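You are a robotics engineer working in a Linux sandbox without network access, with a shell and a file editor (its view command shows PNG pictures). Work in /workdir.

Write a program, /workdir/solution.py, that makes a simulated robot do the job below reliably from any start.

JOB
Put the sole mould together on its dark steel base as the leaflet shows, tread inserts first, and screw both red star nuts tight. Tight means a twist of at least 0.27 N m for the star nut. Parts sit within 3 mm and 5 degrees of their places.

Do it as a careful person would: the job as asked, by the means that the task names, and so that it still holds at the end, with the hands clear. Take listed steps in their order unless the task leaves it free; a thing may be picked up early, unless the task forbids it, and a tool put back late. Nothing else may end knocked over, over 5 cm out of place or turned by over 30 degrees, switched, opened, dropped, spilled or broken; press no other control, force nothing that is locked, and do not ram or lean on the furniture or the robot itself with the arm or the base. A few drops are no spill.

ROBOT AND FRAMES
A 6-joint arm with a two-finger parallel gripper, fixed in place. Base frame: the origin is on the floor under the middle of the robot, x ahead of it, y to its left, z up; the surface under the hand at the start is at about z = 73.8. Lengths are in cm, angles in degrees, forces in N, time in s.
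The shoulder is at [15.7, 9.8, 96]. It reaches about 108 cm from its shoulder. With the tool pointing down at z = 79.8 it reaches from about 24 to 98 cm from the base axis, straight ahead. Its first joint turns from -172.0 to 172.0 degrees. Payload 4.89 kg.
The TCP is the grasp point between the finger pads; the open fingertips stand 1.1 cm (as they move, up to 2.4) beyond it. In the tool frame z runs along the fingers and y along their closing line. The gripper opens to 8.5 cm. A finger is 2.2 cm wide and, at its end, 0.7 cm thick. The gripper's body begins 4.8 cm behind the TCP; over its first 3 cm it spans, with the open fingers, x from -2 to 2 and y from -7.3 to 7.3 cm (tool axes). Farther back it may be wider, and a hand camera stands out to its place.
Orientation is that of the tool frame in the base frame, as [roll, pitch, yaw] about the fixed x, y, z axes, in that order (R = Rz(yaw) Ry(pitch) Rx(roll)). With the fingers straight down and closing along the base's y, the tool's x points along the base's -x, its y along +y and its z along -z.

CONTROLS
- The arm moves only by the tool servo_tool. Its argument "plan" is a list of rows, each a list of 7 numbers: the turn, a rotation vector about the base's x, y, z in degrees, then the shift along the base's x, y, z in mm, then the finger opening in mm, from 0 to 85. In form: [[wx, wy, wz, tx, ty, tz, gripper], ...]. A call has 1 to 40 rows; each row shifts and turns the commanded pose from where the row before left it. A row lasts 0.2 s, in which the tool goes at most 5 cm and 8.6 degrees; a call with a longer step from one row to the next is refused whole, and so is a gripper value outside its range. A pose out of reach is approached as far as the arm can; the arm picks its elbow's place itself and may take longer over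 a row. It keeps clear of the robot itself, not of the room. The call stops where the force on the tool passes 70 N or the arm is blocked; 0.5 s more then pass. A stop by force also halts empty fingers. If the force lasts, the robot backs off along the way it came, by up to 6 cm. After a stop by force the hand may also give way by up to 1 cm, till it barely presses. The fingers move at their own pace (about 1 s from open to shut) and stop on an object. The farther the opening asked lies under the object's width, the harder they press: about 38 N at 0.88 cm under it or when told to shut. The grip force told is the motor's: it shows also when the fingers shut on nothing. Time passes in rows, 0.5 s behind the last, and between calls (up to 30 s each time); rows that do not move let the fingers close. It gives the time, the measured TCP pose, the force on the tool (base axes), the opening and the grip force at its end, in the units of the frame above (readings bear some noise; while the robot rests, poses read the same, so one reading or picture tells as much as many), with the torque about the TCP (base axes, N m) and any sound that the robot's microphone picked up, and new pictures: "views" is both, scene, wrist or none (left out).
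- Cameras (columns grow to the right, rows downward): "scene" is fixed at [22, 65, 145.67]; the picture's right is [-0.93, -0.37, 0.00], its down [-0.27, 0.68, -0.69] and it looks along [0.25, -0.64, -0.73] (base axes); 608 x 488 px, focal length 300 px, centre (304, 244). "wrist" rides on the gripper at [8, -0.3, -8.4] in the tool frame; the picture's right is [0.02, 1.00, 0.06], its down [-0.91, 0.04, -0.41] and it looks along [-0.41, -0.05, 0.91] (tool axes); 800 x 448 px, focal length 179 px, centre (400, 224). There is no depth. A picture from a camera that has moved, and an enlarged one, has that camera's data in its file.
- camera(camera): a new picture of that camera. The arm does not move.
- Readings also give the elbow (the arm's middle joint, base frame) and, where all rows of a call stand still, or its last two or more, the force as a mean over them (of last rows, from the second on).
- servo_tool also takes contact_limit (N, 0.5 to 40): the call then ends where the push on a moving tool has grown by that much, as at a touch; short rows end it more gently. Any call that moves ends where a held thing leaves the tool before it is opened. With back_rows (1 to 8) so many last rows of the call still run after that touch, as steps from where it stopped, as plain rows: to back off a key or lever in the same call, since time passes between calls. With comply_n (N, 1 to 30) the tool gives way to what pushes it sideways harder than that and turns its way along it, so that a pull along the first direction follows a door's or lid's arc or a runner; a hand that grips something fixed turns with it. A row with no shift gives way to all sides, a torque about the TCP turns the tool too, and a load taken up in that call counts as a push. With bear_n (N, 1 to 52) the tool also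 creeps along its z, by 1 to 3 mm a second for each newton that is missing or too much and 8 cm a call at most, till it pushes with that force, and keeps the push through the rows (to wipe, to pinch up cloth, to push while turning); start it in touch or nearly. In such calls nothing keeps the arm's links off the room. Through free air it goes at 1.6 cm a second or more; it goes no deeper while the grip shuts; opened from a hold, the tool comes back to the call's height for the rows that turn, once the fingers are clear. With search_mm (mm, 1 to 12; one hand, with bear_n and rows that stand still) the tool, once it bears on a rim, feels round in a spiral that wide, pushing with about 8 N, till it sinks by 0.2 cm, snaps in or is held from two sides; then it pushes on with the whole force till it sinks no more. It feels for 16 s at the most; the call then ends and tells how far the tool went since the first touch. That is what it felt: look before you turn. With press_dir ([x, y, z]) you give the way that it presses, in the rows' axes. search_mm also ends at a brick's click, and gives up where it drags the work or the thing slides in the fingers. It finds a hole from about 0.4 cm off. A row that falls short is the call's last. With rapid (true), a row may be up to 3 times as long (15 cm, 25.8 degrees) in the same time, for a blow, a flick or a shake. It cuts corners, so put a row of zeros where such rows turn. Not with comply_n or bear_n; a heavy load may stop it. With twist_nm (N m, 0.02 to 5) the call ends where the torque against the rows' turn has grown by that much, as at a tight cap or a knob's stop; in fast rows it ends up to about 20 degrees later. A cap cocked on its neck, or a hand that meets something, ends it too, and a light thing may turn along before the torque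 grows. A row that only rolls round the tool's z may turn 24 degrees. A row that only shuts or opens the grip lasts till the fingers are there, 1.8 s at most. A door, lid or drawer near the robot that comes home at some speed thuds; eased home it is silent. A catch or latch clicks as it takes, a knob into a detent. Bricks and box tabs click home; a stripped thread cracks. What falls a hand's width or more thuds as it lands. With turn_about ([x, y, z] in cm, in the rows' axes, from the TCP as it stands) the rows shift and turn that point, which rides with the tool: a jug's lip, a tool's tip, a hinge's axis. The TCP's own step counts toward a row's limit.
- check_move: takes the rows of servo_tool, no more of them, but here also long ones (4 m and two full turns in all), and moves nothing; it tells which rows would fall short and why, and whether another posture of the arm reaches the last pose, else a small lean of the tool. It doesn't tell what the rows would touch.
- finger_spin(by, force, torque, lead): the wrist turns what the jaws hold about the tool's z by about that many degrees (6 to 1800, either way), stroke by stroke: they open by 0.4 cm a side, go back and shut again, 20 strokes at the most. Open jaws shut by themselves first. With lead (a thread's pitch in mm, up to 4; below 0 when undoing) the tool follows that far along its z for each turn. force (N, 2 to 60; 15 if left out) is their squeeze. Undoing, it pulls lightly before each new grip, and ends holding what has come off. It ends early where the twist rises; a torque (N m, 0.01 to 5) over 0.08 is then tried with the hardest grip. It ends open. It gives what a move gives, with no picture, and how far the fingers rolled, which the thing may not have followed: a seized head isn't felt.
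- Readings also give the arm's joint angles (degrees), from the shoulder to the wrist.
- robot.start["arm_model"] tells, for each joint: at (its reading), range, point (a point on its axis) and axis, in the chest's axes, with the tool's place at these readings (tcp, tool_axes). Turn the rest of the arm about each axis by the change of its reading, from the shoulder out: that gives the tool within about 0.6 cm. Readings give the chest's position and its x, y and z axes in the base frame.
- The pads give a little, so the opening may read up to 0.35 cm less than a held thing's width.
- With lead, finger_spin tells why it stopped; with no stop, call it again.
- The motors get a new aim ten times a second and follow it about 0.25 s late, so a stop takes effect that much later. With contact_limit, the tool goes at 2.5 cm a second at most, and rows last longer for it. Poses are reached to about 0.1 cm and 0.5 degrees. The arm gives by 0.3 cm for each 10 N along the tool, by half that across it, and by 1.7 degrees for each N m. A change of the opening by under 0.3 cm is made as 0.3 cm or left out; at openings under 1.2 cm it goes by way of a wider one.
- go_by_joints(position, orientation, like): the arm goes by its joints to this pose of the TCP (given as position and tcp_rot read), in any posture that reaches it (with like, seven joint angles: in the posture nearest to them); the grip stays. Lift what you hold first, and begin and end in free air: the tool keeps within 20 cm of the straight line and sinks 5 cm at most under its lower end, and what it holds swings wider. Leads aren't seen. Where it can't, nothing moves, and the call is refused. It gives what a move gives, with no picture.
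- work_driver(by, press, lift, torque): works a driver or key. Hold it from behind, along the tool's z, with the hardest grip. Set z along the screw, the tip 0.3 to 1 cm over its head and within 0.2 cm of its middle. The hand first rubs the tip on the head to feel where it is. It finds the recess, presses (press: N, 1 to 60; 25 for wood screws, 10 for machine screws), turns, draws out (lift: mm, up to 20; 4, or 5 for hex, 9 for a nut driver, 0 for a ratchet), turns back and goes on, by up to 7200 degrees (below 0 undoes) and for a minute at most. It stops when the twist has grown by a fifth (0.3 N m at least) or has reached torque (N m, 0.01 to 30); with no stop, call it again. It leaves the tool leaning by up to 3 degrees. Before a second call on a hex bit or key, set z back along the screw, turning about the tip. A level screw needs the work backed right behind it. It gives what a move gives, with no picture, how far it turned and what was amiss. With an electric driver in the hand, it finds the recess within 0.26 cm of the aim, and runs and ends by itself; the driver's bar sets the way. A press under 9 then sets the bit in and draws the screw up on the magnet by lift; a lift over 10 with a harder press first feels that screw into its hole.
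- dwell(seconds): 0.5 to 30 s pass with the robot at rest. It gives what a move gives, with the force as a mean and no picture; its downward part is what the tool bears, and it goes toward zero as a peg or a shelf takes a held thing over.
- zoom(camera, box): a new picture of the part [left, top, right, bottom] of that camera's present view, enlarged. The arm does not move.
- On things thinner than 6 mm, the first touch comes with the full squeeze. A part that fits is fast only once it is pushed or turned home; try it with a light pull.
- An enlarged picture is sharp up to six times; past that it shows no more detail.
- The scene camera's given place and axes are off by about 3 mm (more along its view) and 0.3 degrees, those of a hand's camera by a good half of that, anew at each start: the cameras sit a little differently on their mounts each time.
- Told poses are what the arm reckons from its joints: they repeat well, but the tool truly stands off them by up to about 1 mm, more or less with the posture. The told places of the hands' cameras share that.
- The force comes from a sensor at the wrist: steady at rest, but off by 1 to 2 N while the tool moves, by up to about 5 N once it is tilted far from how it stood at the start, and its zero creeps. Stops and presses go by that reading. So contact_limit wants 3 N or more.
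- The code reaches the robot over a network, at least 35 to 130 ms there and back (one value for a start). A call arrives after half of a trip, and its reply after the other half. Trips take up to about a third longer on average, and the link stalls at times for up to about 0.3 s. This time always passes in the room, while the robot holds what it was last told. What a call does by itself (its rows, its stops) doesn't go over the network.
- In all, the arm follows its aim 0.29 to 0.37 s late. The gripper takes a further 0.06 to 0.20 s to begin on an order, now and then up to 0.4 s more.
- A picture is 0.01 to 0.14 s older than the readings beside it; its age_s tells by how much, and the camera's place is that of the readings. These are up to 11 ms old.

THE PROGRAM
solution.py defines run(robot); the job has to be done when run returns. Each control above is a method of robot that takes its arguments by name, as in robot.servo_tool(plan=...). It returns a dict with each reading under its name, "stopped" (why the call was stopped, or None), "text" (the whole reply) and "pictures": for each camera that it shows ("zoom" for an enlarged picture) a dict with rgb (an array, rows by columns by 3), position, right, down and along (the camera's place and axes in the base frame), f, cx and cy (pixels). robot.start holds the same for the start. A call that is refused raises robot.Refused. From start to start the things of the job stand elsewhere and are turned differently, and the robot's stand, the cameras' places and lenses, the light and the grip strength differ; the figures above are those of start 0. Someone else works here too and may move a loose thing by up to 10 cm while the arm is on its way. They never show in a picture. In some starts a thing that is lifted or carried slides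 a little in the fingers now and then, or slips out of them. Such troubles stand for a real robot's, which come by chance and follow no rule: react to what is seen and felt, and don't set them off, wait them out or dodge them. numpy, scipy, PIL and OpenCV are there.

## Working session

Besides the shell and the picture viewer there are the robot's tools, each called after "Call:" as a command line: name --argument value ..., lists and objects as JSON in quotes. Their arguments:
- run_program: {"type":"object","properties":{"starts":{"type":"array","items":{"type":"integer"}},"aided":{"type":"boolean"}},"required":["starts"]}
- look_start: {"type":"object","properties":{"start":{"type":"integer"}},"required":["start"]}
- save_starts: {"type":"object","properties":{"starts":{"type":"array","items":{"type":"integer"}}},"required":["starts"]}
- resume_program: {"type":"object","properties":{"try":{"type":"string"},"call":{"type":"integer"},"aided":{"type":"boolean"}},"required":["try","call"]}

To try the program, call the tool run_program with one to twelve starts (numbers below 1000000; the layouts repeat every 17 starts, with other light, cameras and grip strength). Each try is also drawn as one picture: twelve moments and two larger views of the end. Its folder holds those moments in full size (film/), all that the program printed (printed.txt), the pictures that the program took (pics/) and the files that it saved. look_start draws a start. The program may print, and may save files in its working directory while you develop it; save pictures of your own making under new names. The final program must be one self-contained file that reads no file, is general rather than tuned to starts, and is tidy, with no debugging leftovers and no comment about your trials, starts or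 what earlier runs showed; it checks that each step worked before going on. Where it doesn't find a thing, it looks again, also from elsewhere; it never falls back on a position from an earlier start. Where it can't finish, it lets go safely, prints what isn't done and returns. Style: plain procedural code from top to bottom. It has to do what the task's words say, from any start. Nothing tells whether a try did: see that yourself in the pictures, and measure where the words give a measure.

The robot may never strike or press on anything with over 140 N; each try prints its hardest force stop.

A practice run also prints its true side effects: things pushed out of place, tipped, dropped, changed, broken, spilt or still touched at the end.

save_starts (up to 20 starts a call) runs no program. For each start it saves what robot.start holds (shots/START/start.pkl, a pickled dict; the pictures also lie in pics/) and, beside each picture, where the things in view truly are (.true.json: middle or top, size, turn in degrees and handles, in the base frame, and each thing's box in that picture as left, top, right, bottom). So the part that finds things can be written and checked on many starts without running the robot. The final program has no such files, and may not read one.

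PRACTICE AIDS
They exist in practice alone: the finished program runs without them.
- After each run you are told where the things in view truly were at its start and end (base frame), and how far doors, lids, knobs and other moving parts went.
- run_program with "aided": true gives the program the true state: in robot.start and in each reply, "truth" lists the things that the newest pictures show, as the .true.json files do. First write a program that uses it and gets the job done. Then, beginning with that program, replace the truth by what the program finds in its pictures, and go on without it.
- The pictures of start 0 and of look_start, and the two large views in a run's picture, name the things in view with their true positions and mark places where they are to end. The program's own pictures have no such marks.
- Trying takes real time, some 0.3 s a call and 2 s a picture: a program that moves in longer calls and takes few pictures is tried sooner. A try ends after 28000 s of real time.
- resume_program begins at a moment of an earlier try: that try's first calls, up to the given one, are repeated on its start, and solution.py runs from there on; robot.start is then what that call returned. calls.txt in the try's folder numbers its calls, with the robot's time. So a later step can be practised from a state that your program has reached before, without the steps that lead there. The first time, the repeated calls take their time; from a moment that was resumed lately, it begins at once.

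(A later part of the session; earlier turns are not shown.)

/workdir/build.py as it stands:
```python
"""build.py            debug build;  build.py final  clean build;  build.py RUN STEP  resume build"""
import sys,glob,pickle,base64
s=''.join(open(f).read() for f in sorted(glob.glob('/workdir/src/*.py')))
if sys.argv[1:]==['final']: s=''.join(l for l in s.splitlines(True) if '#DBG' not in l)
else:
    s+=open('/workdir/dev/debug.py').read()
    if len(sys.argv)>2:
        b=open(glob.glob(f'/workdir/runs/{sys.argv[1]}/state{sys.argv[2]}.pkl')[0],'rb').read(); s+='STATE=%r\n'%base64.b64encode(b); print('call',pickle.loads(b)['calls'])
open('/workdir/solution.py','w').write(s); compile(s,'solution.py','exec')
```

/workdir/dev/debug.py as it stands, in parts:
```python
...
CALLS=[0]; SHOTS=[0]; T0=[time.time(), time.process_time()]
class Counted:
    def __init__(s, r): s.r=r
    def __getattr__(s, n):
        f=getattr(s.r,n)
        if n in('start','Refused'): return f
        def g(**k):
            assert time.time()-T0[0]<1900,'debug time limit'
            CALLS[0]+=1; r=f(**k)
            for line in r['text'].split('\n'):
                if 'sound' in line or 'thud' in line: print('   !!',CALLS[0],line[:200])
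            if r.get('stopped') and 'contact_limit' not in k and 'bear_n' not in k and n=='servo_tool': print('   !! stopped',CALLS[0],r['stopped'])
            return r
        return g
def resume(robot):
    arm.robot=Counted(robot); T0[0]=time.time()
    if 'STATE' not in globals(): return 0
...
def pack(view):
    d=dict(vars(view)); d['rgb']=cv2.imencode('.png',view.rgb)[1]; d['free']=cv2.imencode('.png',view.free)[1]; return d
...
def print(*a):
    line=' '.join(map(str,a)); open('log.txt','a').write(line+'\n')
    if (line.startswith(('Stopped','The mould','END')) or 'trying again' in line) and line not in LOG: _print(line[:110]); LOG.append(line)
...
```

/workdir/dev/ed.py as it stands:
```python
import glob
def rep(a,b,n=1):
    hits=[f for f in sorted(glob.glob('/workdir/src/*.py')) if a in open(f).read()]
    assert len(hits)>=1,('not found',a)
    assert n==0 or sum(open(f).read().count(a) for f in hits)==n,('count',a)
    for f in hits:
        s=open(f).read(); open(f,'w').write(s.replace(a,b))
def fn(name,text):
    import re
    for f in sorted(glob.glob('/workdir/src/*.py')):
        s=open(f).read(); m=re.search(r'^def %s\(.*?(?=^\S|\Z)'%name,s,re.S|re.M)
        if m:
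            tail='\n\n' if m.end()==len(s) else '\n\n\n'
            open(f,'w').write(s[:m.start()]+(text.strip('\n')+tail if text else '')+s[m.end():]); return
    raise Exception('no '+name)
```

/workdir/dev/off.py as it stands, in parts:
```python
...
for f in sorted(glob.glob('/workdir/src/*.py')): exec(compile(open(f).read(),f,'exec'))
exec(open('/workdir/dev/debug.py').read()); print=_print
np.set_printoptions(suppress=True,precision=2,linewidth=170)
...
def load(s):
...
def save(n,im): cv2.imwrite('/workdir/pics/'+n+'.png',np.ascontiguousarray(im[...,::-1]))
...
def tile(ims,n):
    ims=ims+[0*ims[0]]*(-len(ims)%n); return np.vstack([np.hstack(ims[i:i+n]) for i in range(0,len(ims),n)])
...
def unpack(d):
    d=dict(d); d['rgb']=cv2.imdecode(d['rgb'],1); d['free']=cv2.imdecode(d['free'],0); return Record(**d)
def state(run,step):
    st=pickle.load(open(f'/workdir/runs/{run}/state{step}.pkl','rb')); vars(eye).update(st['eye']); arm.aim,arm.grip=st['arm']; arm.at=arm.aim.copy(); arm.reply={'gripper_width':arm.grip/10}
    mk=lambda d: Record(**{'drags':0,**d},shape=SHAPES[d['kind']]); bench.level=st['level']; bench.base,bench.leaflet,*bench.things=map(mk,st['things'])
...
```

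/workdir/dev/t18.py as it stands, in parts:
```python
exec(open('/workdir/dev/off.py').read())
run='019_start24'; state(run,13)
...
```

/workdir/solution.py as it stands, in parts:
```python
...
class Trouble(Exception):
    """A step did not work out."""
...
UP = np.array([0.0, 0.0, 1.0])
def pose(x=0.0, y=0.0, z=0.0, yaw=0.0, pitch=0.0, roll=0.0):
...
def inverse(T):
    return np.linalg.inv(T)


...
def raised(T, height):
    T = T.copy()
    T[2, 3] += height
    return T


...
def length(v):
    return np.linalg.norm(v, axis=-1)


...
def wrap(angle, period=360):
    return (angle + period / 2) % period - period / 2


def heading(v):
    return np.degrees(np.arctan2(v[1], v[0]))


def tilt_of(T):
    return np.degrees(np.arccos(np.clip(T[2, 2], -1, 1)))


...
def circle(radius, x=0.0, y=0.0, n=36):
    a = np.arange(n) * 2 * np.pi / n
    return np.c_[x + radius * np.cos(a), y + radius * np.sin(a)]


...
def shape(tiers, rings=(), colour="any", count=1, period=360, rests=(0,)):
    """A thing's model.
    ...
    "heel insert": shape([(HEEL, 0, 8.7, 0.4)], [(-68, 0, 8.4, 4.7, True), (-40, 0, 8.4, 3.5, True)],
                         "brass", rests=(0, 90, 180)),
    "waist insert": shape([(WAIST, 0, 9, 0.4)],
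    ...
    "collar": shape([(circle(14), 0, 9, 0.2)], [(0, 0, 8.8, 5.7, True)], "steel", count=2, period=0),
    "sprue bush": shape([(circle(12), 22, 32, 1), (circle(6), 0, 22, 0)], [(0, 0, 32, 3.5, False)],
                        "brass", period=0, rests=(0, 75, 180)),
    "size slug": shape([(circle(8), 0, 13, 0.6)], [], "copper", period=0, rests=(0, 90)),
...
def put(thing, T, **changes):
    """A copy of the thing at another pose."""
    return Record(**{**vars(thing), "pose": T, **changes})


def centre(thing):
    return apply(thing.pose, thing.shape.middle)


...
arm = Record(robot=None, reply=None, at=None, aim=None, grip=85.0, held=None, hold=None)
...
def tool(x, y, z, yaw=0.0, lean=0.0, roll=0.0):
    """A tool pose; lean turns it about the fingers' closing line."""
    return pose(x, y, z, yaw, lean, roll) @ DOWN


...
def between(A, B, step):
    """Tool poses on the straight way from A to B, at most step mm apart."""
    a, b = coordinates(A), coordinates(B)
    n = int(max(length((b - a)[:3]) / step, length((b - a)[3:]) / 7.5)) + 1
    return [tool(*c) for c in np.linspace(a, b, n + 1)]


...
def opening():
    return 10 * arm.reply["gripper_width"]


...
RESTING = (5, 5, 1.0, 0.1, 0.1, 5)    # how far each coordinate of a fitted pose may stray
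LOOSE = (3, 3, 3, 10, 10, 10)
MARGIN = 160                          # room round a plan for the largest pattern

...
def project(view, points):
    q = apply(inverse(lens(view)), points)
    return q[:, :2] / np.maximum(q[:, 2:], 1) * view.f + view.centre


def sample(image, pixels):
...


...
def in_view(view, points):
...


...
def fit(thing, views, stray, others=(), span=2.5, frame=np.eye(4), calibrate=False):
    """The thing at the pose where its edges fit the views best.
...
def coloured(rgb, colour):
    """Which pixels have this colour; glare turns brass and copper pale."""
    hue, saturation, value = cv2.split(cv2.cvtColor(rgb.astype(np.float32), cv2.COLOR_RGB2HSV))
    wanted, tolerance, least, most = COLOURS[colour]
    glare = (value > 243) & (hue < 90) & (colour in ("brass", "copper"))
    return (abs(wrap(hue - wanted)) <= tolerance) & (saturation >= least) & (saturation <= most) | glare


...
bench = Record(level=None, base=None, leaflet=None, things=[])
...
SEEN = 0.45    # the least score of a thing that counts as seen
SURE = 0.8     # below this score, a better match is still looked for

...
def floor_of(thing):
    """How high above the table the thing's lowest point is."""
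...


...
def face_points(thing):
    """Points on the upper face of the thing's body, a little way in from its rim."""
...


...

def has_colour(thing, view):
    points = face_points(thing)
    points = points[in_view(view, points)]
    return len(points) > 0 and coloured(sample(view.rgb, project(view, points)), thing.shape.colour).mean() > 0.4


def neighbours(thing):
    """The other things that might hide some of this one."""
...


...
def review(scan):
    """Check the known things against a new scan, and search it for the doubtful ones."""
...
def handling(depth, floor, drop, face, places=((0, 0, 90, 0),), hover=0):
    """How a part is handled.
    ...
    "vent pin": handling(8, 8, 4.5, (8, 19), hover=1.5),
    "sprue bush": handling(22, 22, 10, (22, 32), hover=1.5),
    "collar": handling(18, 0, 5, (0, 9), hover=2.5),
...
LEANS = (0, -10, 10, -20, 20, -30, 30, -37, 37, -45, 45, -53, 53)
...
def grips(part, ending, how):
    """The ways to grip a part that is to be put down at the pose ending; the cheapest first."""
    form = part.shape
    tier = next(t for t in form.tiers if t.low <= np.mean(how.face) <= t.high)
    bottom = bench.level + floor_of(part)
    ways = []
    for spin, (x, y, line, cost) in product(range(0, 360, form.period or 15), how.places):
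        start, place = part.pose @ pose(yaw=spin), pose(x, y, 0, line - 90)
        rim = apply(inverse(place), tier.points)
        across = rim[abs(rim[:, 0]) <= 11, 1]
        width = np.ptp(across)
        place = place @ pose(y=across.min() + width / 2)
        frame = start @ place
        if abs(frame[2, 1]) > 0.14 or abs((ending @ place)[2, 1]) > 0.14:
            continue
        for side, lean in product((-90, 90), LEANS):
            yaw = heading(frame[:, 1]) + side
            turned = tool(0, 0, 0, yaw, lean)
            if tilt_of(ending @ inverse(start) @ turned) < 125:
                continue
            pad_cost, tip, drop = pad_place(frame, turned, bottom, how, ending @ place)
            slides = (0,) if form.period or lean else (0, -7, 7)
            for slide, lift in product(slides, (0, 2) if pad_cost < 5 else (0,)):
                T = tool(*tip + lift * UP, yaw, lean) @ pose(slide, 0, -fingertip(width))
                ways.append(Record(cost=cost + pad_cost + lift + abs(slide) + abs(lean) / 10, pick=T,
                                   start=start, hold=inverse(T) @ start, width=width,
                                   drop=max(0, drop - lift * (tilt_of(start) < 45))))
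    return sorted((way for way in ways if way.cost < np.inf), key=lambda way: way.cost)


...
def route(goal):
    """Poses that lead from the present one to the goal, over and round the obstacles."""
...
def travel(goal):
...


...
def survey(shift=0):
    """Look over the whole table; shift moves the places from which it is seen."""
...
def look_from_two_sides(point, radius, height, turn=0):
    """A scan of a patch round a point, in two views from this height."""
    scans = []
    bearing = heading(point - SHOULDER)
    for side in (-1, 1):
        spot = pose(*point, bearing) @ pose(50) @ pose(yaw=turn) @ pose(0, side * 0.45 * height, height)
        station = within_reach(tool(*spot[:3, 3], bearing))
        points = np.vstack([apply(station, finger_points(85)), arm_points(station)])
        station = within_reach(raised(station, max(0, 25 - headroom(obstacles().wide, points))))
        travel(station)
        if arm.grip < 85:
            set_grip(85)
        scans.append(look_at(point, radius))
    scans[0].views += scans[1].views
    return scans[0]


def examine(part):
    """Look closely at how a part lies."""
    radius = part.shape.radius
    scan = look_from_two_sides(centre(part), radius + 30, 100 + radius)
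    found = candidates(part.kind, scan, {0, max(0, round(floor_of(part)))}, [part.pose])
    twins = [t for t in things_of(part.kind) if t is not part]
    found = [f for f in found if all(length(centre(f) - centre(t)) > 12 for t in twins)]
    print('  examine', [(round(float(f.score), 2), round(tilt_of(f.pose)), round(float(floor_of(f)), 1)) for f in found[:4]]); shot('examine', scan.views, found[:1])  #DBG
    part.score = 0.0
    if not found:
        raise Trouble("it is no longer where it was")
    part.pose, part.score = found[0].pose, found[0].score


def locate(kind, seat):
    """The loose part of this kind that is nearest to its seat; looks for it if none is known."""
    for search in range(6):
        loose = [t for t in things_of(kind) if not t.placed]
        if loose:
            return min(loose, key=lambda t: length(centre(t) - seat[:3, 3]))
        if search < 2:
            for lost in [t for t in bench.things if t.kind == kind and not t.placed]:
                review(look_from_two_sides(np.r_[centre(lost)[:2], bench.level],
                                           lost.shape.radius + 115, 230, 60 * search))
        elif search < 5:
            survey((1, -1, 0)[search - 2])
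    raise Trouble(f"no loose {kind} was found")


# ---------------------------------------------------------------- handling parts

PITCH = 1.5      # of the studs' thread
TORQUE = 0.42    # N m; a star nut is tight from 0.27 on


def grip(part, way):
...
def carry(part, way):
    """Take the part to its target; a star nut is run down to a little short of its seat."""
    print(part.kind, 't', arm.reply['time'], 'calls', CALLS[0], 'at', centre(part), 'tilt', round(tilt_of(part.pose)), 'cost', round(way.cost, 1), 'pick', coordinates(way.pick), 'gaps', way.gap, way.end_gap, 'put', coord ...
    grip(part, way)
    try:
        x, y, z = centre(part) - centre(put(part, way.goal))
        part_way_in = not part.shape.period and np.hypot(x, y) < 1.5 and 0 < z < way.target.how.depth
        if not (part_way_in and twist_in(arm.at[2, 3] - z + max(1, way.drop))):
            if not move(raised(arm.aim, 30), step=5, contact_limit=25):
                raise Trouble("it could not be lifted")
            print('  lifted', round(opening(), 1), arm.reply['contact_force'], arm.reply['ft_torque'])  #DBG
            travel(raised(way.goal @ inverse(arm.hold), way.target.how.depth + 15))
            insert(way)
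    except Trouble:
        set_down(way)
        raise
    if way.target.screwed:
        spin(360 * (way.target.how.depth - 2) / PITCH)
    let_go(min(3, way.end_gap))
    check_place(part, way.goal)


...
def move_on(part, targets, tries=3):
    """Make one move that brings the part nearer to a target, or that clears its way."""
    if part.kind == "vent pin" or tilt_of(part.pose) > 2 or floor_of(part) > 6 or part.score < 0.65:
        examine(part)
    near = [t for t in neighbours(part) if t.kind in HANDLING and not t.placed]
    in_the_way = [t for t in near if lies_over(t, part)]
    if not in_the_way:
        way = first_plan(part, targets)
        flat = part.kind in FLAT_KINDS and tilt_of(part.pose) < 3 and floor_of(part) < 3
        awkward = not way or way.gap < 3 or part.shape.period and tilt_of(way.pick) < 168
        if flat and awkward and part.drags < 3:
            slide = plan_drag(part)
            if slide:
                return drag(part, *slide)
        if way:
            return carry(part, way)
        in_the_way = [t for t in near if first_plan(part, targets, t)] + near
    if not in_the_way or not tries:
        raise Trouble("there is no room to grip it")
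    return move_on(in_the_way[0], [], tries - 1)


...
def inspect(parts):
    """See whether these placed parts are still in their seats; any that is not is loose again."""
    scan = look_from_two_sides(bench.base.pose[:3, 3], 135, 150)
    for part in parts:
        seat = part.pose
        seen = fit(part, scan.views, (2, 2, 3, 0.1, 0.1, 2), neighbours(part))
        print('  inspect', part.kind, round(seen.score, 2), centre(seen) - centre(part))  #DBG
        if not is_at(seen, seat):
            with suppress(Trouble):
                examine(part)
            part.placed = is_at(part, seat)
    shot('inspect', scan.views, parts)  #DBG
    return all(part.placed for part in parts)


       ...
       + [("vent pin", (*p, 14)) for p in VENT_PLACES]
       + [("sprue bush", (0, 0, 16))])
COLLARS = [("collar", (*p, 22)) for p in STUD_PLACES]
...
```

View /workdir/pics/t.png

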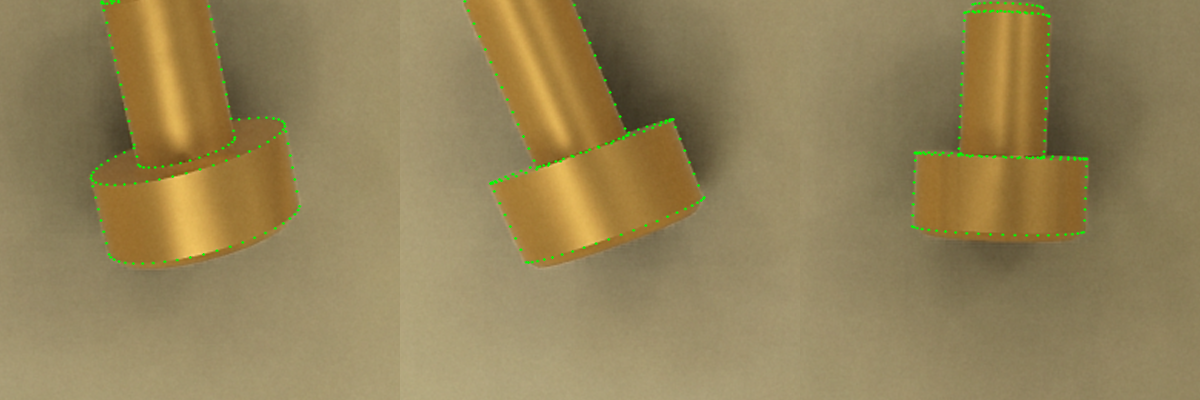

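```bash
cd /workdir/dev && cat > e1.py <<'E'
from ed import *
rep('''shape([(circle(12), 22, 32, 1), (circle(6), 0, 22, 0)]''','''shape([(circle(12), 21, 32, 1), (circle(6), 0, 21, 0)]''')
rep('rests=(0, 75, 180)','rests=(0, 90, 180)')
rep('handling(22, 22, 10, (22, 32), hover=1.5)','handling(21, 21, 10, (21, 32), hover=1.5)')
rep('("sprue bush", (0, 0, 16))','("sprue bush", (0, 0, 17))')
fn('has_colour','''
def has_colour(thing, views):
    points = face_points(thing)
    rgb = np.vstack([sample(view.rgb, project(view, points))[in_view(view, points)] for view in views])
    weights = np.where(rgb.max(2) > GLARE, 0.15, 1)
    return np.average(coloured(rgb, thing.shape.colour), weights=weights) > 0.4
''')
rep('(value > 243)','(value > GLARE)')
rep('''MARGIN = 160 ''','''GLARE = 243                           # brightness from which colours are washed out
MARGIN = 160 ''')
fn('refit','''
def stands_plainly(thing):
    """Whether the thing stands flat on the table, or a guide pin in its rack."""
    floor = 4 if thing.kind == "guide pin" else 0
    return abs(floor_of(thing) - floor) < 2.5 and abs(wrap(tilt_of(thing.pose), 180)) < 2


def refit(thing, views):
    """The loose thing, fitted anew to the views; its score is 0 if its colour is wrong."""
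    if not views or not has_colour(thing, views):
        return put(thing, thing.pose, score=0.0)
    return fit(thing, views, RESTING if stands_plainly(thing) else LOOSE, neighbours(thing))
''')
rep('''        if abs(frame[2, 1]) > 0.14 or abs((ending @ place)[2, 1]) > 0.14:
            continue
        for side, lean in product((-90, 90), LEANS):
            yaw = heading(frame[:, 1]) + side
            turned = tool(0, 0, 0, yaw, lean)
''','''        slope = np.degrees(np.arcsin(np.clip(frame[2, 1], -1, 1)))
        if abs(slope) > (40 if form.period else 8) or abs((ending @ place)[2, 1]) > 0.14:
            continue
        cost += abs(slope) / 10
        for side, lean in product((-1, 1), LEANS):
            turned = (pose(yaw=heading(frame[:, 1]) - 90 * side, roll=slope * side * (abs(slope) > 3))
                      @ tool(0, 0, 0, lean=lean))
''')
rep('''T = tool(*tip + lift * UP, yaw, lean) @ pose(slide''','''T = pose(*tip + lift * UP) @ turned @ pose(slide''')
fn('locate','''
def locate(kind, seat):
    """The loose part of this kind that is nearest to its seat; lost ones are looked for first."""
    for search in range(6):
        loose = sorted((t for t in bench.things if t.kind == kind and not t.placed),
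                       key=lambda t: (t.score < SEEN, length(centre(t) - seat[:3, 3])))
        for part in loose:
            unusual = part is loose[0] and (kind == "vent pin" or not stands_plainly(part))
            if SEEN <= part.score and (part.score < CLEAR or unusual):
                examine(part)
        lost = [t for t in loose if t.score < CLEAR]
        if loose and (not lost or search > 2 and loose[0].score >= SEEN):
            return loose[0]
        if search < 2:
            for part in lost:
                review(look_from_two_sides(np.r_[centre(part)[:2], bench.level],
                                           part.shape.radius + 115, 230, 60 * search))
        elif search < 5:
            survey((1, -1, 0)[search - 2])
    raise Trouble(f"no loose {kind} was found")
''')
rep('''    part.score = 0.0
    if not found:
        raise Trouble("it is no longer where it was")
    part.pose, part.score = found[0].pose, found[0].score
''','''    part.pose, part.score = (found[0].pose, found[0].score) if found else (part.pose, 0.0)
''')
rep('''            with suppress(Trouble):
                examine(part)
''','''            examine(part)
''')
rep('''    if part.kind == "vent pin" or tilt_of(part.pose) > 2 or floor_of(part) > 6 or part.score < 0.65:
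        examine(part)
''','')
rep('''SURE = 0.8  ''','''CLEAR = 0.65   # below this score, a part is looked at again before it is gripped
SURE = 0.8  ''')
rep('''    scans[0].views += scans[1].views
''','''    scans[0].views += scans[1].views
    dump_scan(scans[0])  #DBG
''')
rep('''            travel(raised(way.goal @ inverse(arm.hold), way.target.how.depth + 15))
''','''            arm_drop(part, route(raised(way.goal @ inverse(arm.hold), way.target.how.depth + 15)))  #DBG
            travel(raised(way.goal @ inverse(arm.hold), way.target.how.depth + 15))
''')
s=open('debug.py').read()
s=s.replace('''            CALLS[0]+=1; r=f(**k)
''','''            CALLS[0]+=1
            if DROP[0] and n=='servo_tool':
                i=min(DROP[0],len(k['plan'])-3,30); DROP[0]=0; w=min(85,opening()+7)
                f(plan=k['plan'][:i]+[p[:6]+[w] for p in k['plan'][i:i+3]]+[[0]*6+[w]]*2); CALLS[0]+=1
                r=f(plan=[[0]*6+[arm.grip]]); r['stopped']='practice drop'; arm.grip=max(arm.grip,10*r['gripper_width']-3) if 0 else arm.grip
            else: r=f(**k)
            if r.get('truth'): TRUTH[0]=r['truth']
''')
s=s.replace('class Counted','''DROP=[0]; TRUTH=[None]; DROPPED=[]; RNG=np.random.default_rng()
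def arm_drop(part,goals):
    P=globals().get('DROPS',{})
    if not any(p is part for p in DROPPED) and RNG.random()<P.get(part.kind.split()[-1],P.get('all',0)):
        n=sum(len(between(A,B,32))-1 for A,B in zip([arm.aim]+goals,goals)); DROP[0]=int(RNG.integers(max(1,n//3),n+1)); print('   DROP',DROP[0],'of',n)
    DROPPED.append(part)
def snapshot():
    return dict(eye=vars(eye),arm=(arm.aim,arm.grip),calls=CALLS[0],level=bench.level,
        things=[{k:v for k,v in vars(t).items() if k!='shape'} for t in [bench.base,bench.leaflet,*bench.things]])
def dump_scan(scan):
    pickle.dump(dict(snapshot(),views=[pack(v) for v in scan.views],low=scan.low,high=scan.high,truth=TRUTH[0]),open('statec%d.pkl'%CALLS[0],'wb'))
    print('  scan c%d'%CALLS[0],(scan.low+scan.high)/2,'r',round((scan.high-scan.low)[0]/2))
class Counted''')
open('debug.py','w').write(s)
s=open('../build.py').read()
s=s.replace("    if len(sys.argv)>2:","    import os\n    if os.environ.get('DROPS'): s+='DROPS=dict(%s)\\n'%os.environ['DROPS']\n    if len(sys.argv)>2:")
open('../build.py','w').write(s)
s=open('off.py').read()
s+='''def getscan(run,c):
    state(run,'c%d'%c); d=pickle.load(open(f'/workdir/runs/{run}/statec{c}.pkl','rb')); return Record(views=[unpack(v) for v in d['views']],low=d['low'],high=d['high'],truth=d['truth'])
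'''
open('off.py','w').write(s)
E
python e1.py && cd .. && DROPS="all=0.6" python build.py && grep -n "suppress" solution.py
```

```text
7:from contextlib import suppress
1532:np.set_printoptions(suppress=True, precision=2, linewidth=200)
```

Call:
run_program --starts '[20,22,26,27,28]' --aided true

```text
start 20: the program ran to its end; ended at 845 s after 481 calls; force stops 1, the hardest at 71 N; side effects: none; picture: runs/020_start20/film.png
truly, at the start (base frame, cm): toe tread insert middle [72.4, 42.3, 75.3], turned -23.0 degrees; waist tread insert middle [88.9, 28.5, 75.3], turned 77.0 degrees; heel tread insert middle [46.1, 38.9, 75.3], turned 36.0 degrees; copper size slug middle [68.6, -15.6, 75.5], turned -53.0 degrees; green dotted mould wall middle [61.7, -35.1, 75.5], turned 111.0 degrees; orange dotted mould wall middle [57.7, 24.0, 75.5], turned -76.0 degrees; mould top plate middle [38.1, -34.7, 76.0], turned -114.0 degrees; guide pin middle [71.6, 32.5, 77.7], turned 179.0 degrees; guide pin middle [71.5, 27.5, 77.7], turned 179.0 degrees; vent pin middle [66.7, 35.4, 75.8], turned -73.0 degrees; sprue bush middle [66.5, -3.6, 76.4], turned 55.0 degrees; clamp collar middle [49.8, 29.7, 75.3], turned 109.0 degrees; guide pin middle [75.6, -31.6, 77.7], turned 179.0 degrees; guide pin middle [75.5, -36.6, 77.7], turned 179.0 degrees; vent pin middle [66.5, -47.1, 75.5], turned -160.0 degrees; clamp collar middle [47.2, 4.2, 75.3], turned -15.0 degrees
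truly, at the end (base frame, cm): toe tread insert middle [56.4, -12.6, 77.7], turned -91.0 degrees; waist tread insert middle [56.5, -7.1, 77.7], turned -91.0 degrees; heel tread insert middle [56.5, -1.4, 77.7], turned -90.0 degrees; copper size slug middle [56.5, -7.1, 77.9], turned -56.0 degrees; green dotted mould wall middle [61.7, -35.1, 75.5], turned 111.0 degrees; orange dotted mould wall middle [57.7, 24.0, 75.5], turned -76.0 degrees; mould top plate middle [38.1, -34.7, 76.0], turned -114.0 degrees; guide pin middle [71.6, 32.5, 77.7], turned 179.0 degrees; guide pin middle [61.0, 0.2, 77.9], turned -86.0 degrees; vent pin middle [66.7, 35.4, 75.8], turned -73.0 degrees; sprue bush middle [66.5, -3.6, 76.4], turned 55.0 degrees; clamp collar middle [49.8, 29.7, 75.3], turned 109.0 degrees; guide pin middle [60.7, -13.8, 77.9], turned -170.0 degrees; guide pin middle [69.6, -14.4, 75.4], turned -142.0 degrees; vent pin middle [66.5, -47.1, 75.5], turned -160.0 degrees; clamp collar middle [47.2, 4.2, 75.3], turned -15.0 degrees
waist insert: the arm was stopped on its way: practice drop; trying again
guide pin: the arm was stopped on its way: practice drop; trying again
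guide pin: it could not be lifted; trying again
guide pin: it does not go into its seat; trying again
guide pin: it is no longer where it was; trying again
guide pin: the arm was stopped on its way: stopped in row 10: the held thing left the tool; the commanded pose
guide pin: there is no room to grip it; trying again
Stopped: the guide pin could not be put in its seat. Not done: guide pin, orange wall, green wall, top plate, 
END calls 481 real 702 cpu 103 MB 277

start 22: the program ran to its end; ended at 1014 s after 498 calls; force stops 0; side effects: none; picture: runs/020_start22/film.png
truly, at the start (base frame, cm): toe tread insert middle [69.5, 10.7, 73.5], turned -149.0 degrees; waist tread insert middle [45.3, 10.6, 73.5], turned 42.0 degrees; heel tread insert middle [49.3, 44.1, 73.5], turned -136.0 degrees; copper size slug middle [69.2, 42.9, 73.7], turned 130.0 degrees; green dotted mould wall middle [71.9, -41.3, 73.8], turned 60.0 degrees; orange dotted mould wall middle [51.8, 22.0, 73.8], turned 5.0 degrees; mould top plate middle [52.0, -48.8, 74.3], turned 87.0 degrees; guide pin middle [81.5, 33.5, 76.0], turned 178.0 degrees; guide pin middle [81.3, 28.5, 76.0], turned 178.0 degrees; vent pin middle [72.0, 46.0, 74.1], turned -104.0 degrees; sprue bush middle [80.1, -6.9, 74.7], turned -107.0 degrees; clamp collar middle [87.7, 22.2, 73.5], turned -173.0 degrees; guide pin middle [83.9, -30.6, 76.0], turned 178.0 degrees; vent pin middle [54.3, -28.3, 74.1], turned 150.0 degrees; clamp collar middle [44.9, -9.0, 73.5], turned -77.0 degrees; star nut middle [64.5, 38.1, 74.1], turned 6.0 degrees
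truly, at the end (base frame, cm): toe tread insert middle [48.5, 7.2, 75.5], turned -109.0 degrees; waist tread insert middle [65.4, -5.8, 75.9], turned -92.0 degrees; heel tread insert middle [65.5, 0.0, 75.9], turned -92.0 degrees; copper size slug middle [69.2, 42.9, 73.7], turned 130.0 degrees; green dotted mould wall middle [71.9, -41.3, 73.8], turned 60.0 degrees; orange dotted mould wall middle [51.9, 21.3, 73.8], turned 0.0 degrees; mould top plate middle [52.0, -48.8, 74.3], turned 87.0 degrees; guide pin middle [81.5, 33.5, 76.0], turned 178.0 degrees; guide pin middle [81.3, 28.5, 76.0], turned 178.0 degrees; vent pin middle [72.0, 46.0, 74.1], turned -104.0 degrees; sprue bush middle [80.1, -6.9, 74.7], turned -107.0 degrees; clamp collar middle [87.7, 22.2, 73.5], turned -173.0 degrees; vent pin middle [54.3, -28.3, 74.1], turned 150.0 degrees; clamp collar middle [44.9, -9.0, 73.5], turned -77.0 degrees; star nut middle [64.5, 38.1, 74.1], turned 6.0 degrees; star nut middle [56.0, -9.4, 74.1], turned 22.0 degrees
waist insert: the arm was stopped on its way: practice drop; trying again
heel insert: the arm was stopped on its way: practice drop; trying again
toe insert: the arm was stopped on its way: practice drop; trying again
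toe insert: it is no longer where it was; trying again
toe insert: the arm was stopped on its way: stopped in row 5: the held thing left the tool; the commanded pose
toe insert: it does not go into its seat; trying again
Stopped: the toe insert could not be put in its seat. Not done: toe insert, size slug, guide pin, orange wall,
END calls 498 real 900 cpu 81 MB 277

start 26: the program ran to its end; ended at 1064 s after 664 calls; force stops 1, the hardest at 78 N; side effects: none; picture: runs/020_start26/film.png
truly, at the start (base frame, cm): toe tread insert middle [38.8, 24.4, 74.2], turned -137.0 degrees; waist tread insert middle [76.0, 42.4, 74.2], turned 40.0 degrees; heel tread insert middle [69.0, -2.9, 74.2], turned 47.0 degrees; copper size slug middle [65.8, 9.0, 74.4], turned -101.0 degrees; green dotted mould wall middle [83.6, -50.2, 74.4], turned 81.0 degrees; orange dotted mould wall middle [54.3, 30.2, 74.4], turned -57.0 degrees; mould top plate middle [34.9, -11.2, 74.9], turned 130.0 degrees; guide pin middle [68.8, 32.3, 76.6], turned 179.0 degrees; guide pin middle [68.8, 27.3, 76.6], turned 179.0 degrees; sprue bush middle [69.8, 47.1, 75.3], turned 126.0 degrees; clamp collar middle [32.0, 7.6, 74.2], turned 81.0 degrees; guide pin middle [73.3, -31.7, 76.6], turned 179.0 degrees; guide pin middle [73.2, -36.7, 76.6], turned 179.0 degrees; vent pin middle [68.3, -13.4, 74.7], turned -42.0 degrees; clamp collar middle [60.8, -26.5, 74.2], turned -161.0 degrees; star nut middle [81.9, 29.0, 74.8], turned -169.0 degrees
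truly, at the end (base frame, cm): toe tread insert middle [54.0, -12.8, 76.6], turned -91.0 degrees; waist tread insert middle [54.0, -7.5, 76.6], turned -91.0 degrees; heel tread insert middle [53.9, -1.6, 76.6], turned -90.0 degrees; green dotted mould wall middle [83.6, -50.2, 74.4], turned 81.0 degrees; orange dotted mould wall middle [54.3, 30.2, 74.4], turned -57.0 degrees; mould top plate middle [34.9, -11.2, 74.9], turned 130.0 degrees; guide pin middle [74.2, 31.5, 74.3], turned 103.0 degrees; guide pin middle [58.4, 0.0, 76.9], turned 146.0 degrees; vent pin middle [78.2, 22.7, 74.7], turned -18.0 degrees; sprue bush middle [69.8, 47.1, 75.3], turned 126.0 degrees; clamp collar middle [32.0, 7.6, 74.2], turned 81.0 degrees; guide pin middle [49.4, -35.1, 74.3], turned 45.0 degrees; vent pin middle [68.3, -13.4, 74.7], turned -42.0 degrees; clamp collar middle [60.8, -26.5, 74.2], turned -161.0 degrees; star nut middle [81.9, 29.0, 74.8], turned -169.0 degrees; star nut middle [51.7, 12.9, 74.8], turned -95.0 degrees
heel insert: the arm was stopped on its way: practice drop; trying again
size slug: the arm was stopped on its way: practice drop; trying again
guide pin: the arm was stopped on its way: practice drop; trying again
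guide pin: the fingers did not close on it; trying again
guide pin: it does not go into its seat; trying again
guide pin: it is no longer where it was; trying again
Stopped: the guide pin could not be put in its seat. Not done: guide pin, orange wall, green wall, top plate, 
END calls 664 real 920 cpu 169 MB 277

start 27: the program ran to its end; ended at 1356 s after 872 calls; force stops 0; side effects: none; picture: runs/020_start27/film.png
truly, at the start (base frame, cm): toe tread insert middle [49.6, 4.6, 73.5], turned 162.0 degrees; waist tread insert middle [87.7, 51.0, 73.5], turned 40.0 degrees; heel tread insert middle [78.0, 0.0, 73.5], turned 98.0 degrees; copper size slug middle [57.2, 43.5, 73.7], turned -137.0 degrees; green dotted mould wall middle [79.0, -15.4, 73.7], turned 88.0 degrees; orange dotted mould wall middle [49.8, 25.2, 73.7], turned 82.0 degrees; mould top plate middle [50.7, -29.7, 74.2], turned -121.0 degrees; guide pin middle [78.8, 44.4, 75.9], turned -177.0 degrees; vent pin middle [65.5, 27.3, 74.1], turned -163.0 degrees; sprue bush middle [76.7, 10.8, 74.6], turned 73.0 degrees; clamp collar middle [56.0, -5.4, 73.5], turned 68.0 degrees; guide pin middle [86.9, -19.3, 75.9], turned -177.0 degrees; guide pin middle [87.1, -24.3, 75.9], turned -177.0 degrees; vent pin middle [86.0, 4.0, 74.1], turned -176.0 degrees; clamp collar middle [62.9, 25.8, 73.5], turned 142.0 degrees; star nut middle [58.7, 29.7, 74.1], turned -75.0 degrees
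truly, at the end (base frame, cm): toe tread insert middle [66.6, -1.6, 75.9], turned -87.0 degrees; waist tread insert middle [66.2, 3.8, 75.9], turned -87.0 degrees; heel tread insert middle [65.9, 9.7, 75.9], turned -87.0 degrees; green dotted mould wall middle [79.0, -15.4, 73.7], turned 88.0 degrees; orange dotted mould wall middle [49.8, 25.2, 73.7], turned 82.0 degrees; mould top plate middle [50.7, -29.7, 74.2], turned -121.0 degrees; guide pin middle [70.3, 11.4, 76.1], turned 157.0 degrees; vent pin middle [65.5, 27.3, 74.1], turned -163.0 degrees; sprue bush middle [76.7, 10.8, 74.6], turned 73.0 degrees; clamp collar middle [56.0, -5.4, 73.5], turned 68.0 degrees; guide pin middle [70.9, -2.5, 76.1], turned -75.0 degrees; guide pin middle [62.2, -3.0, 76.1], turned -143.0 degrees; vent pin middle [86.0, 4.0, 74.1], turned -176.0 degrees; clamp collar middle [62.9, 25.8, 73.5], turned 142.0 degrees; star nut middle [58.7, 29.7, 74.1], turned -75.0 degrees; star nut middle [101.2, -25.1, 74.1], turned 62.0 degrees
waist insert: the fingers did not close on it; trying again
heel insert: the arm was stopped on its way: practice drop; trying again
toe insert: the arm was stopped on its way: practice drop; trying again
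size slug: the arm was stopped on its way: practice drop; trying again
guide pin: the arm was stopped on its way: practice drop; trying again
guide pin: it is no longer where it was; trying again
Stopped: the guide pin could not be put in its seat. Not done: guide pin, orange wall, green wall, top plate, 
END calls 872 real 1075 cpu 178 MB 277

start 28: the program ran to its end; ended at 738 s after 442 calls; force stops 0; side effects: none; picture: runs/020_start28/film.png
truly, at the start (base frame, cm): toe tread insert middle [43.6, 62.6, 74.5], turned 16.0 degrees; waist tread insert middle [33.8, 57.9, 74.5], turned -131.0 degrees; heel tread insert middle [60.8, 28.7, 74.5], turned 112.0 degrees; copper size slug middle [43.1, 44.3, 74.7], turned 3.0 degrees; green dotted mould wall middle [92.6, -25.4, 74.7], turned 71.0 degrees; orange dotted mould wall middle [38.8, 27.4, 74.7], turned -78.0 degrees; mould top plate middle [41.1, -32.2, 75.2], turned 176.0 degrees; guide pin middle [65.0, 50.3, 76.9], turned -173.0 degrees; guide pin middle [65.5, 45.4, 76.9], turned -173.0 degrees; vent pin middle [48.9, 36.6, 75.0], turned 69.0 degrees; sprue bush middle [66.4, 24.5, 75.6], turned -16.0 degrees; clamp collar middle [53.8, 63.9, 74.5], turned 21.0 degrees; guide pin middle [77.3, -12.7, 76.9], turned -173.0 degrees; guide pin middle [77.9, -17.6, 76.9], turned -173.0 degrees; vent pin middle [54.1, -12.5, 75.0], turned -23.0 degrees; clamp collar middle [71.5, -18.9, 74.5], turned 61.0 degrees
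truly, at the end (base frame, cm): toe tread insert middle [55.8, 3.6, 76.9], turned -83.0 degrees; waist tread insert middle [55.1, 9.0, 76.9], turned -83.0 degrees; heel tread insert middle [54.5, 14.8, 76.9], turned -84.0 degrees; green dotted mould wall middle [92.6, -25.4, 74.7], turned 71.0 degrees; orange dotted mould wall middle [38.8, 27.4, 74.7], turned -78.0 degrees; mould top plate middle [41.1, -32.2, 75.2], turned 176.0 degrees; guide pin middle [50.0, 15.8, 77.1], turned 157.0 degrees; guide pin middle [58.7, 16.8, 77.1], turned -163.0 degrees; sprue bush middle [66.4, 24.5, 75.6], turned -16.0 degrees; guide pin middle [60.3, 2.9, 77.1], turned -175.0 degrees; guide pin middle [55.5, -3.2, 77.0], turned -94.0 degrees; clamp collar middle [71.5, -18.9, 74.5], turned 61.0 degrees; star nut middle [76.1, 49.0, 75.1], turned -175.0 degrees; star nut middle [39.3, -4.8, 75.1], turned 11.0 degrees; mould leaflet middle [83.4, 12.2, 87.3], turned -86.0 degrees
size slug: the arm was stopped on its way: practice drop; trying again
guide pin: the arm was stopped on its way: practice drop; trying again
guide pin: it is no longer where it was; trying again
Stopped: the guide pin could not be put in its seat. Not done: guide pin, orange wall, green wall, top plate, 
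END calls 442 real 591 cpu 103 MB 269
```

```bash
cd /workdir && cat > lg.sh <<'E'
#!/bin/bash
# lg.sh RUN FROM_PATTERN NLINES
sed -n "/$2/,\$p" runs/$1/log.txt | grep -v "at pick\|  lifted\|set down\|practice drop" | sed 's/; trying again//; s/stopped in row/row/; s/: the force on the tool//; s/  */ /g; s/\[ /[/g; s/ \]/]/g; s/\(\.[0-9]\)[0-9]\( \|\]\)/\1\2/2g' | cut -c1-${4:-170} | head -$3
E
chmod +x lg.sh; ./lg.sh 020_start28 "size slug t" 110
```

```text
size slug t 196.7 calls 107 at [430.57 442.9 747.2] tilt 0 cost 5.2 pick [430.5 442.9 770.0 30. -0. 0.] gaps 6 6 put [550.9 89.9 793.7 -8.5 0. -0.] depth 9
 close look 0.99 [0.2 -0.3 -0.0] [0. -0. 0.0]
 gripped 15.9 of 16.0 38.2 [-0.4, 0.0, 0.2]
 DROP 11 of 15
 scan c124 [550.62 89.8] r 123
 scan c128 [526.38 158.1] r 38
 examine [(0.98, 1, 32.7), (0.91, 1, 32.8), (0.51, 91, 33.1), (0.51, 4, 32.7)]
size slug t 232.4 calls 128 at [526.26 158.2 779.8] tilt 1 cost 5.3 pick [526.2 158.2 802.5 0.1 -0. 0.] gaps 6 6 put [551.2 90.1 793.7 -8.5 0.5 -0.6] depth 9
 close look 1.0 [0.27 -0.1 -0.3] [-0.4 -1.0 -0.4]
 gripped 15.6 of 16.0 39.6 [0.1, -0.1, 0.5]
 hold 1.0 [-0.52 -0.1 0.1] [0. -1.0 -0.] 15.6
 over [551.22 90.3] [-0.5 0.3 11.4] [-0.2 -0.2 0.0] drop 6.2 [-0.1, -0.2, 0.1] 253.4
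 down [551.2 90.8] -0.5 [1.1, 0.0, 0.2] [0.04, -0.07, 0.0] None 254.9
 after 0.98 [-0.3 -0.1 0.] [-0. -0. 0.0]
 scan c152 [550.65 89.8] r 38
 examine [(1.0, 3, 23.6)]
== step 4 calls 152 real 235 cpu 40 MB 269
guide pin t 264.6 calls 152 at [654.62 452.8 770.8] tilt 0 cost 2.2 pick [654.6 452.8 798.3 21.3 -0. 0.] gaps 6 6 put [586.3 168.4 800.2 6.5 -0. -0.] depth 18
 close look 1.0 [0.5 0.46 0.0] [-0. 0. 0.2]
 gripped 12.0 of 12.0 41.9 [-0.4, -0.4, 0.4]
 hold 0.99 [-0.0 -0.0 -0.0] [-0.1 -0.1 -0.] 12.0
 over [586.31 168.5] [0.3 -0.3 20.7] [-0.2 -0. 0.] drop 0 [-0.3, -0.1, -0.8] 289.7
 down [586.7 168.6] 15.7 [-0.2, 0.2, -0.8] [0.07, -0.04, -0.02] row 6 291.6
 twist 25
 down [586.9 168.6] 0.3 [-0.6, 0.0, 2.6] [0.01, -0.04, -0.02] None 296.1
 after 1.0 [0.65 -0.2 0.] [0. 0. 0.0]
== step 5 calls 175 real 259 cpu 41 MB 269
guide pin t 299.6 calls 175 at [772.69 -126.7 770.8] tilt 0 cost 8.2 pick [767.3 -126. 798.4 -8.4 -20. 0.] gaps 6 6 put [596.8 30.1 800.3 -8.5 -20. 0.] depth 18
 close look 0.99 [-0.1 0.1 0.0] [-0. 0. -0.0]
 gripped 12.0 of 12.0 46.8 [0.1, -0.7, 0.3]
 hold 0.99 [0.3 -0.0 0.3] [-0.0 -0. 0.0] 11.7
 over [597.12 30.1] [-0.9 -0.1 21.0] [0.0 -0.1 0.] drop 0 [0.4, -0.5, -0.5] 322.9
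 down [596.9 30.2] 0.4 [-0.5, -0.3, 5.1] [0.13, 0.0, 0.05] None 326.0
 after 1.0 [-0.17 0.0 -0.] [-0. 0. 0.0]
== step 6 calls 194 real 281 cpu 42 MB 269
guide pin t 329.7 calls 194 at [649.46 502.9 770.8] tilt 0 cost 2.2 pick [649.4 502.9 798.4 36.5 -0. 0.] gaps 6 6 put [498.9 158.4 800.2 6.5 -0. -0.0] depth 18
 close look 1.0 [-0.45 -0.0 0.0] [0. 0. -0.0]
 gripped 12.0 of 12.0 48.3 [-0.2, -0.1, 0.0]
 hold 0.99 [-0.2 -0.1 -0.2] [-0.0 0.2 -0.] 12.0
 over [498.38 158.6] [0.4 -0.3 20.7] [-0.3 -0.1 -0.] drop 0 [-0.2, 0.2, -0.7] 355.0
 down [498.9 158.5] 0.5 [-0.1, -0.1, 1.5] [0.02, -0.01, -0.01] None 358.1
 after 1.0 [0.56 -0.5 0.] [0. 0. -0.0]
== step 7 calls 214 real 303 cpu 43 MB 269
guide pin t 361.4 calls 214 at [778.34 -176.3 770.7] tilt 0 cost 2.2 pick [778.3 -176.3 798.3 -23.2 -0. -0.] gaps 6 6 put [514.7 19.3 800.2 -8.5 -0. 0.] depth 18
 close look 1.0 [0.2 -0.23 0.0] [0. 0. -0.0]
 gripped 12.0 of 12.0 48.6 [0.1, 0.1, 0.2]
 DROP 10 of 15
 scan c231 [514.86 19.0] r 121
 scan c235 [514.86 19.0] r 121
world 20 leaflet 0.95 missing [] odd [('waist insert', 0, 24), ('heel insert', 0, 24), ('toe insert', 0, 24), ('size slug', 0, 24)] min score 0.79
guide pin t 422.0 calls 256 at [772.22 -124.4 770.6] tilt 0 cost 8.2 pick [766.8 -123.6 798.2 -8.5 -20. 0.] gaps 6 6 put [509.3 20.1 800.3 -8.5 -20. 0.] depth 18
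 close look 0.6 [27.74 -1.7 -24.6] [87.8 8.7 -0.9]
guide pin: it is no longer where it was
 scan c264 [799.96 -126.1] r 36
 examine [(0.61, 0, 3.9), (0.6, 0, 3.9)]
 scan c268 [772.92 -124.2] r 121
 scan c272 [771.78 -123.7] r 36
 examine [(0.54, 0, 3.6), (0.51, 0, 4.1)]
 scan c276 [770.85 -123.2] r 121
guide pin t 459.6 calls 276 at [781.71 -176.9 770.9] tilt 0 cost 2.2 pick [781.7 -176.9 798.5 -23.3 -0. 0.] gaps 6 6 put [514.7 19.3 800.2 -8.5 0. 0.0] depth 18
 close look 0.33 [0. 0. 0.] [0. 0. 0.]
guide pin: it is no longer where it was
 scan c284 [781.71 -176.9] r 121
 scan c288 [772.79 -125.0] r 36
 examine [(0.53, 0, 4.6), (0.53, 0, 4.9)]
 scan c292 [772.72 -126.3] r 121
 scan c296 [781.83 -177.0] r 36
 examine [(0.62, 0, 4.4), (0.48, 0, 4.4), (0.46, 0, 4.4)]
world 20 leaflet 0.95 missing [] odd [('waist insert', 0, 24), ('heel insert', 0, 24), ('toe insert', 0, 24), ('size slug', 0, 24)] min score 0.79
guide pin t 522.8 calls 317 at [772.07 -124.7 771.1] tilt 0 cost 8.2 pick [766.7 -123.9 798.7 -8.3 -20. 0.] gaps 6 6 put [509.3 20.1 800.3 -8.5 -20. 0.0] depth 18
 close look 0.57 [26.7 -1.3 -24.4] [88.3 8.4 -2.2]
guide pin: it is no longer where it was
 scan c325 [798.86 -126.1] r 36
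 examine [(0.55, 0, 4.0), (0.54, 0, 4.1)]
 scan c329 [772.44 -126.3] r 121
 scan c333 [772.44 -126.3] r 121
guide pin t 553.4 calls 333 at [781.75 -176.8 770.7] tilt 0 cost 2.2 pick [781.7 -176.8 798.3 -23.4 -0. 0.] gaps 6 6 put [514.7 19.3 800.2 -8.5 0. 0.0] depth 18
 close look 0.47 [-8.7 49.7 0.1] [0. -0. -0.0]
guide pin: it is no longer where it was
 scan c341 [773.03 -127.1] r 36
 examine [(0.53, 90, -0.7), (0.51, 91, -0.8), (0.5, 0, 4.2), (0.5, 0, 4.3)]
 scan c345 [786.34 -120.8] r 121
 scan c349 [777.26 -177.8] r 36
 examine [(0.49, 0, 4.7), (0.49, 0, 4.5), (0.49, 0, 4.4)]
 scan c353 [778.66 -176.2] r 121
world 20 leaflet 0.95 missing [] odd [('waist insert', 0, 24), ('heel insert', 0, 24), ('toe insert', 0, 24), ('size slug', 0, 24)] min score 0.79
guide pin t 612.2 calls 374 at [772.11 -124.7 770.7] tilt 0 cost 8.2 pick [766.7 -123.9 798.3 -8.5 -20. 0.] gaps 6 6 put [509.3 20.1 800.3 -8.5 -20. 0.0] depth 18
 close look 0.59 [27.7 -1.2 -24.7] [87.7 8.4 -1.0]
guide pin: it is no longer where it was
 scan c382 [799.9 -125.97] r 36
 examine [(0.66, 0, 4.1), (0.58, 0, 4.2)]
guide pin t 628.5 calls 382 at [776.66 -175.1 770.7] tilt 0 cost 2.2 pick [776.6 -175.1 798.3 -23.4 -0. 0.] gaps 6 6 put [514.7 19.3 800.2 -8.5 0.0 0.0] depth 18
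 close look 0.44 [0. 0. 0.] [0. 0. 0.]
guide pin: it is no longer where it was
 scan c390 [776.66 -175.1] r 121
 scan c394 [772.13 -124.5] r 36
 examine [(0.53, 0, 4.6), (0.52, 0, 4.6)]
 scan c398 [772.18 -124.5] r 121
 scan c402 [781.83 -177.] r 36
 examine [(0.66, 0, 4.4), (0.53, 0, 4.4)]
guide pin t 664.0 calls 402 at [771.79 -126.3 771.0] tilt 0 cost 8.2 pick [766.4 -125.4 798.6 -8.6 -20. -0.] gaps 6 6 put [509.4 20.1 800.3 -8.5 -19.9 0.0] depth 18
 close look 0.61 [26.0 0.3 -25.0] [88.8 5.0 -4.9]
guide pin: it is no longer where it was
 scan c410 [797.8 -125.92] r 36
 examine [(0.59, 0, 4.4), (0.52, 0, 4.5)]
 scan c414 [772.8 -124.41] r 121
 scan c418 [771.91 -123.4] r 36
 examine [(0.55, 0, 4.6), (0.51, 0, 4.6)]
 scan c422 [771.03 -123.5] r 121
guide pin t 699.9 calls 422 at [781.86 -176.4 770.9] tilt 0 cost 2.2 pick [781.8 -176.4 798.4 -23.5 -0. 0.] gaps 6 6 put [514.7 19.3 800.2 -8.5 0.0 0.0] depth 18
```

```bash
cd /workdir && grep -A2 DROP runs/020_start*/log.txt | grep -v "^--\|set down" | head -0; for s in 20 22 26 27 28; do awk -v s=$s '/ t [0-9.]+ calls/{k=$1" "$2} /DROP|left the tool; the commanded pose is now the measured one$/{w=1} /scan c/{if(w){printf "%s:%s:%s  ", s,k,$2; w=0}}' runs/020_start$s/log.txt; echo; done
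cat > dev/vs.py <<'E'
exec(open('/workdir/dev/off.py').read())
ims=[]
for a in sys.argv[1:]:
    run,c,*i=a.split(':'); sc=getscan(run,int(c))
    for v in sc.views if not i else [sc.views[int(i[0])]]:
        im=v.rgb.copy(); cv2.putText(im,a,(8,22),0,.7,(255,255,0),2); ims.append(im)
save('t',tile(ims,2))
E
cd dev; python vs.py 020_start28:231 020_start28:235
```

```text
20:waist insert:c64  20:guide pin:c187  20:guide pin:c228  20:guide pin:c378  
22:waist insert:c55  22:heel insert:c100  22:toe insert:c151  22:toe insert:c219  
26:heel insert:c77  26:size slug:c162  26:guide pin:c212  26:guide pin:c453  
27:heel insert:c150  27:toe insert:c191  27:size slug:c232  27:guide pin:c319  27:guide pin:c384  27:guide pin:c449  27:guide pin:c552  
28:size slug:c124  28:guide pin:c231  
```

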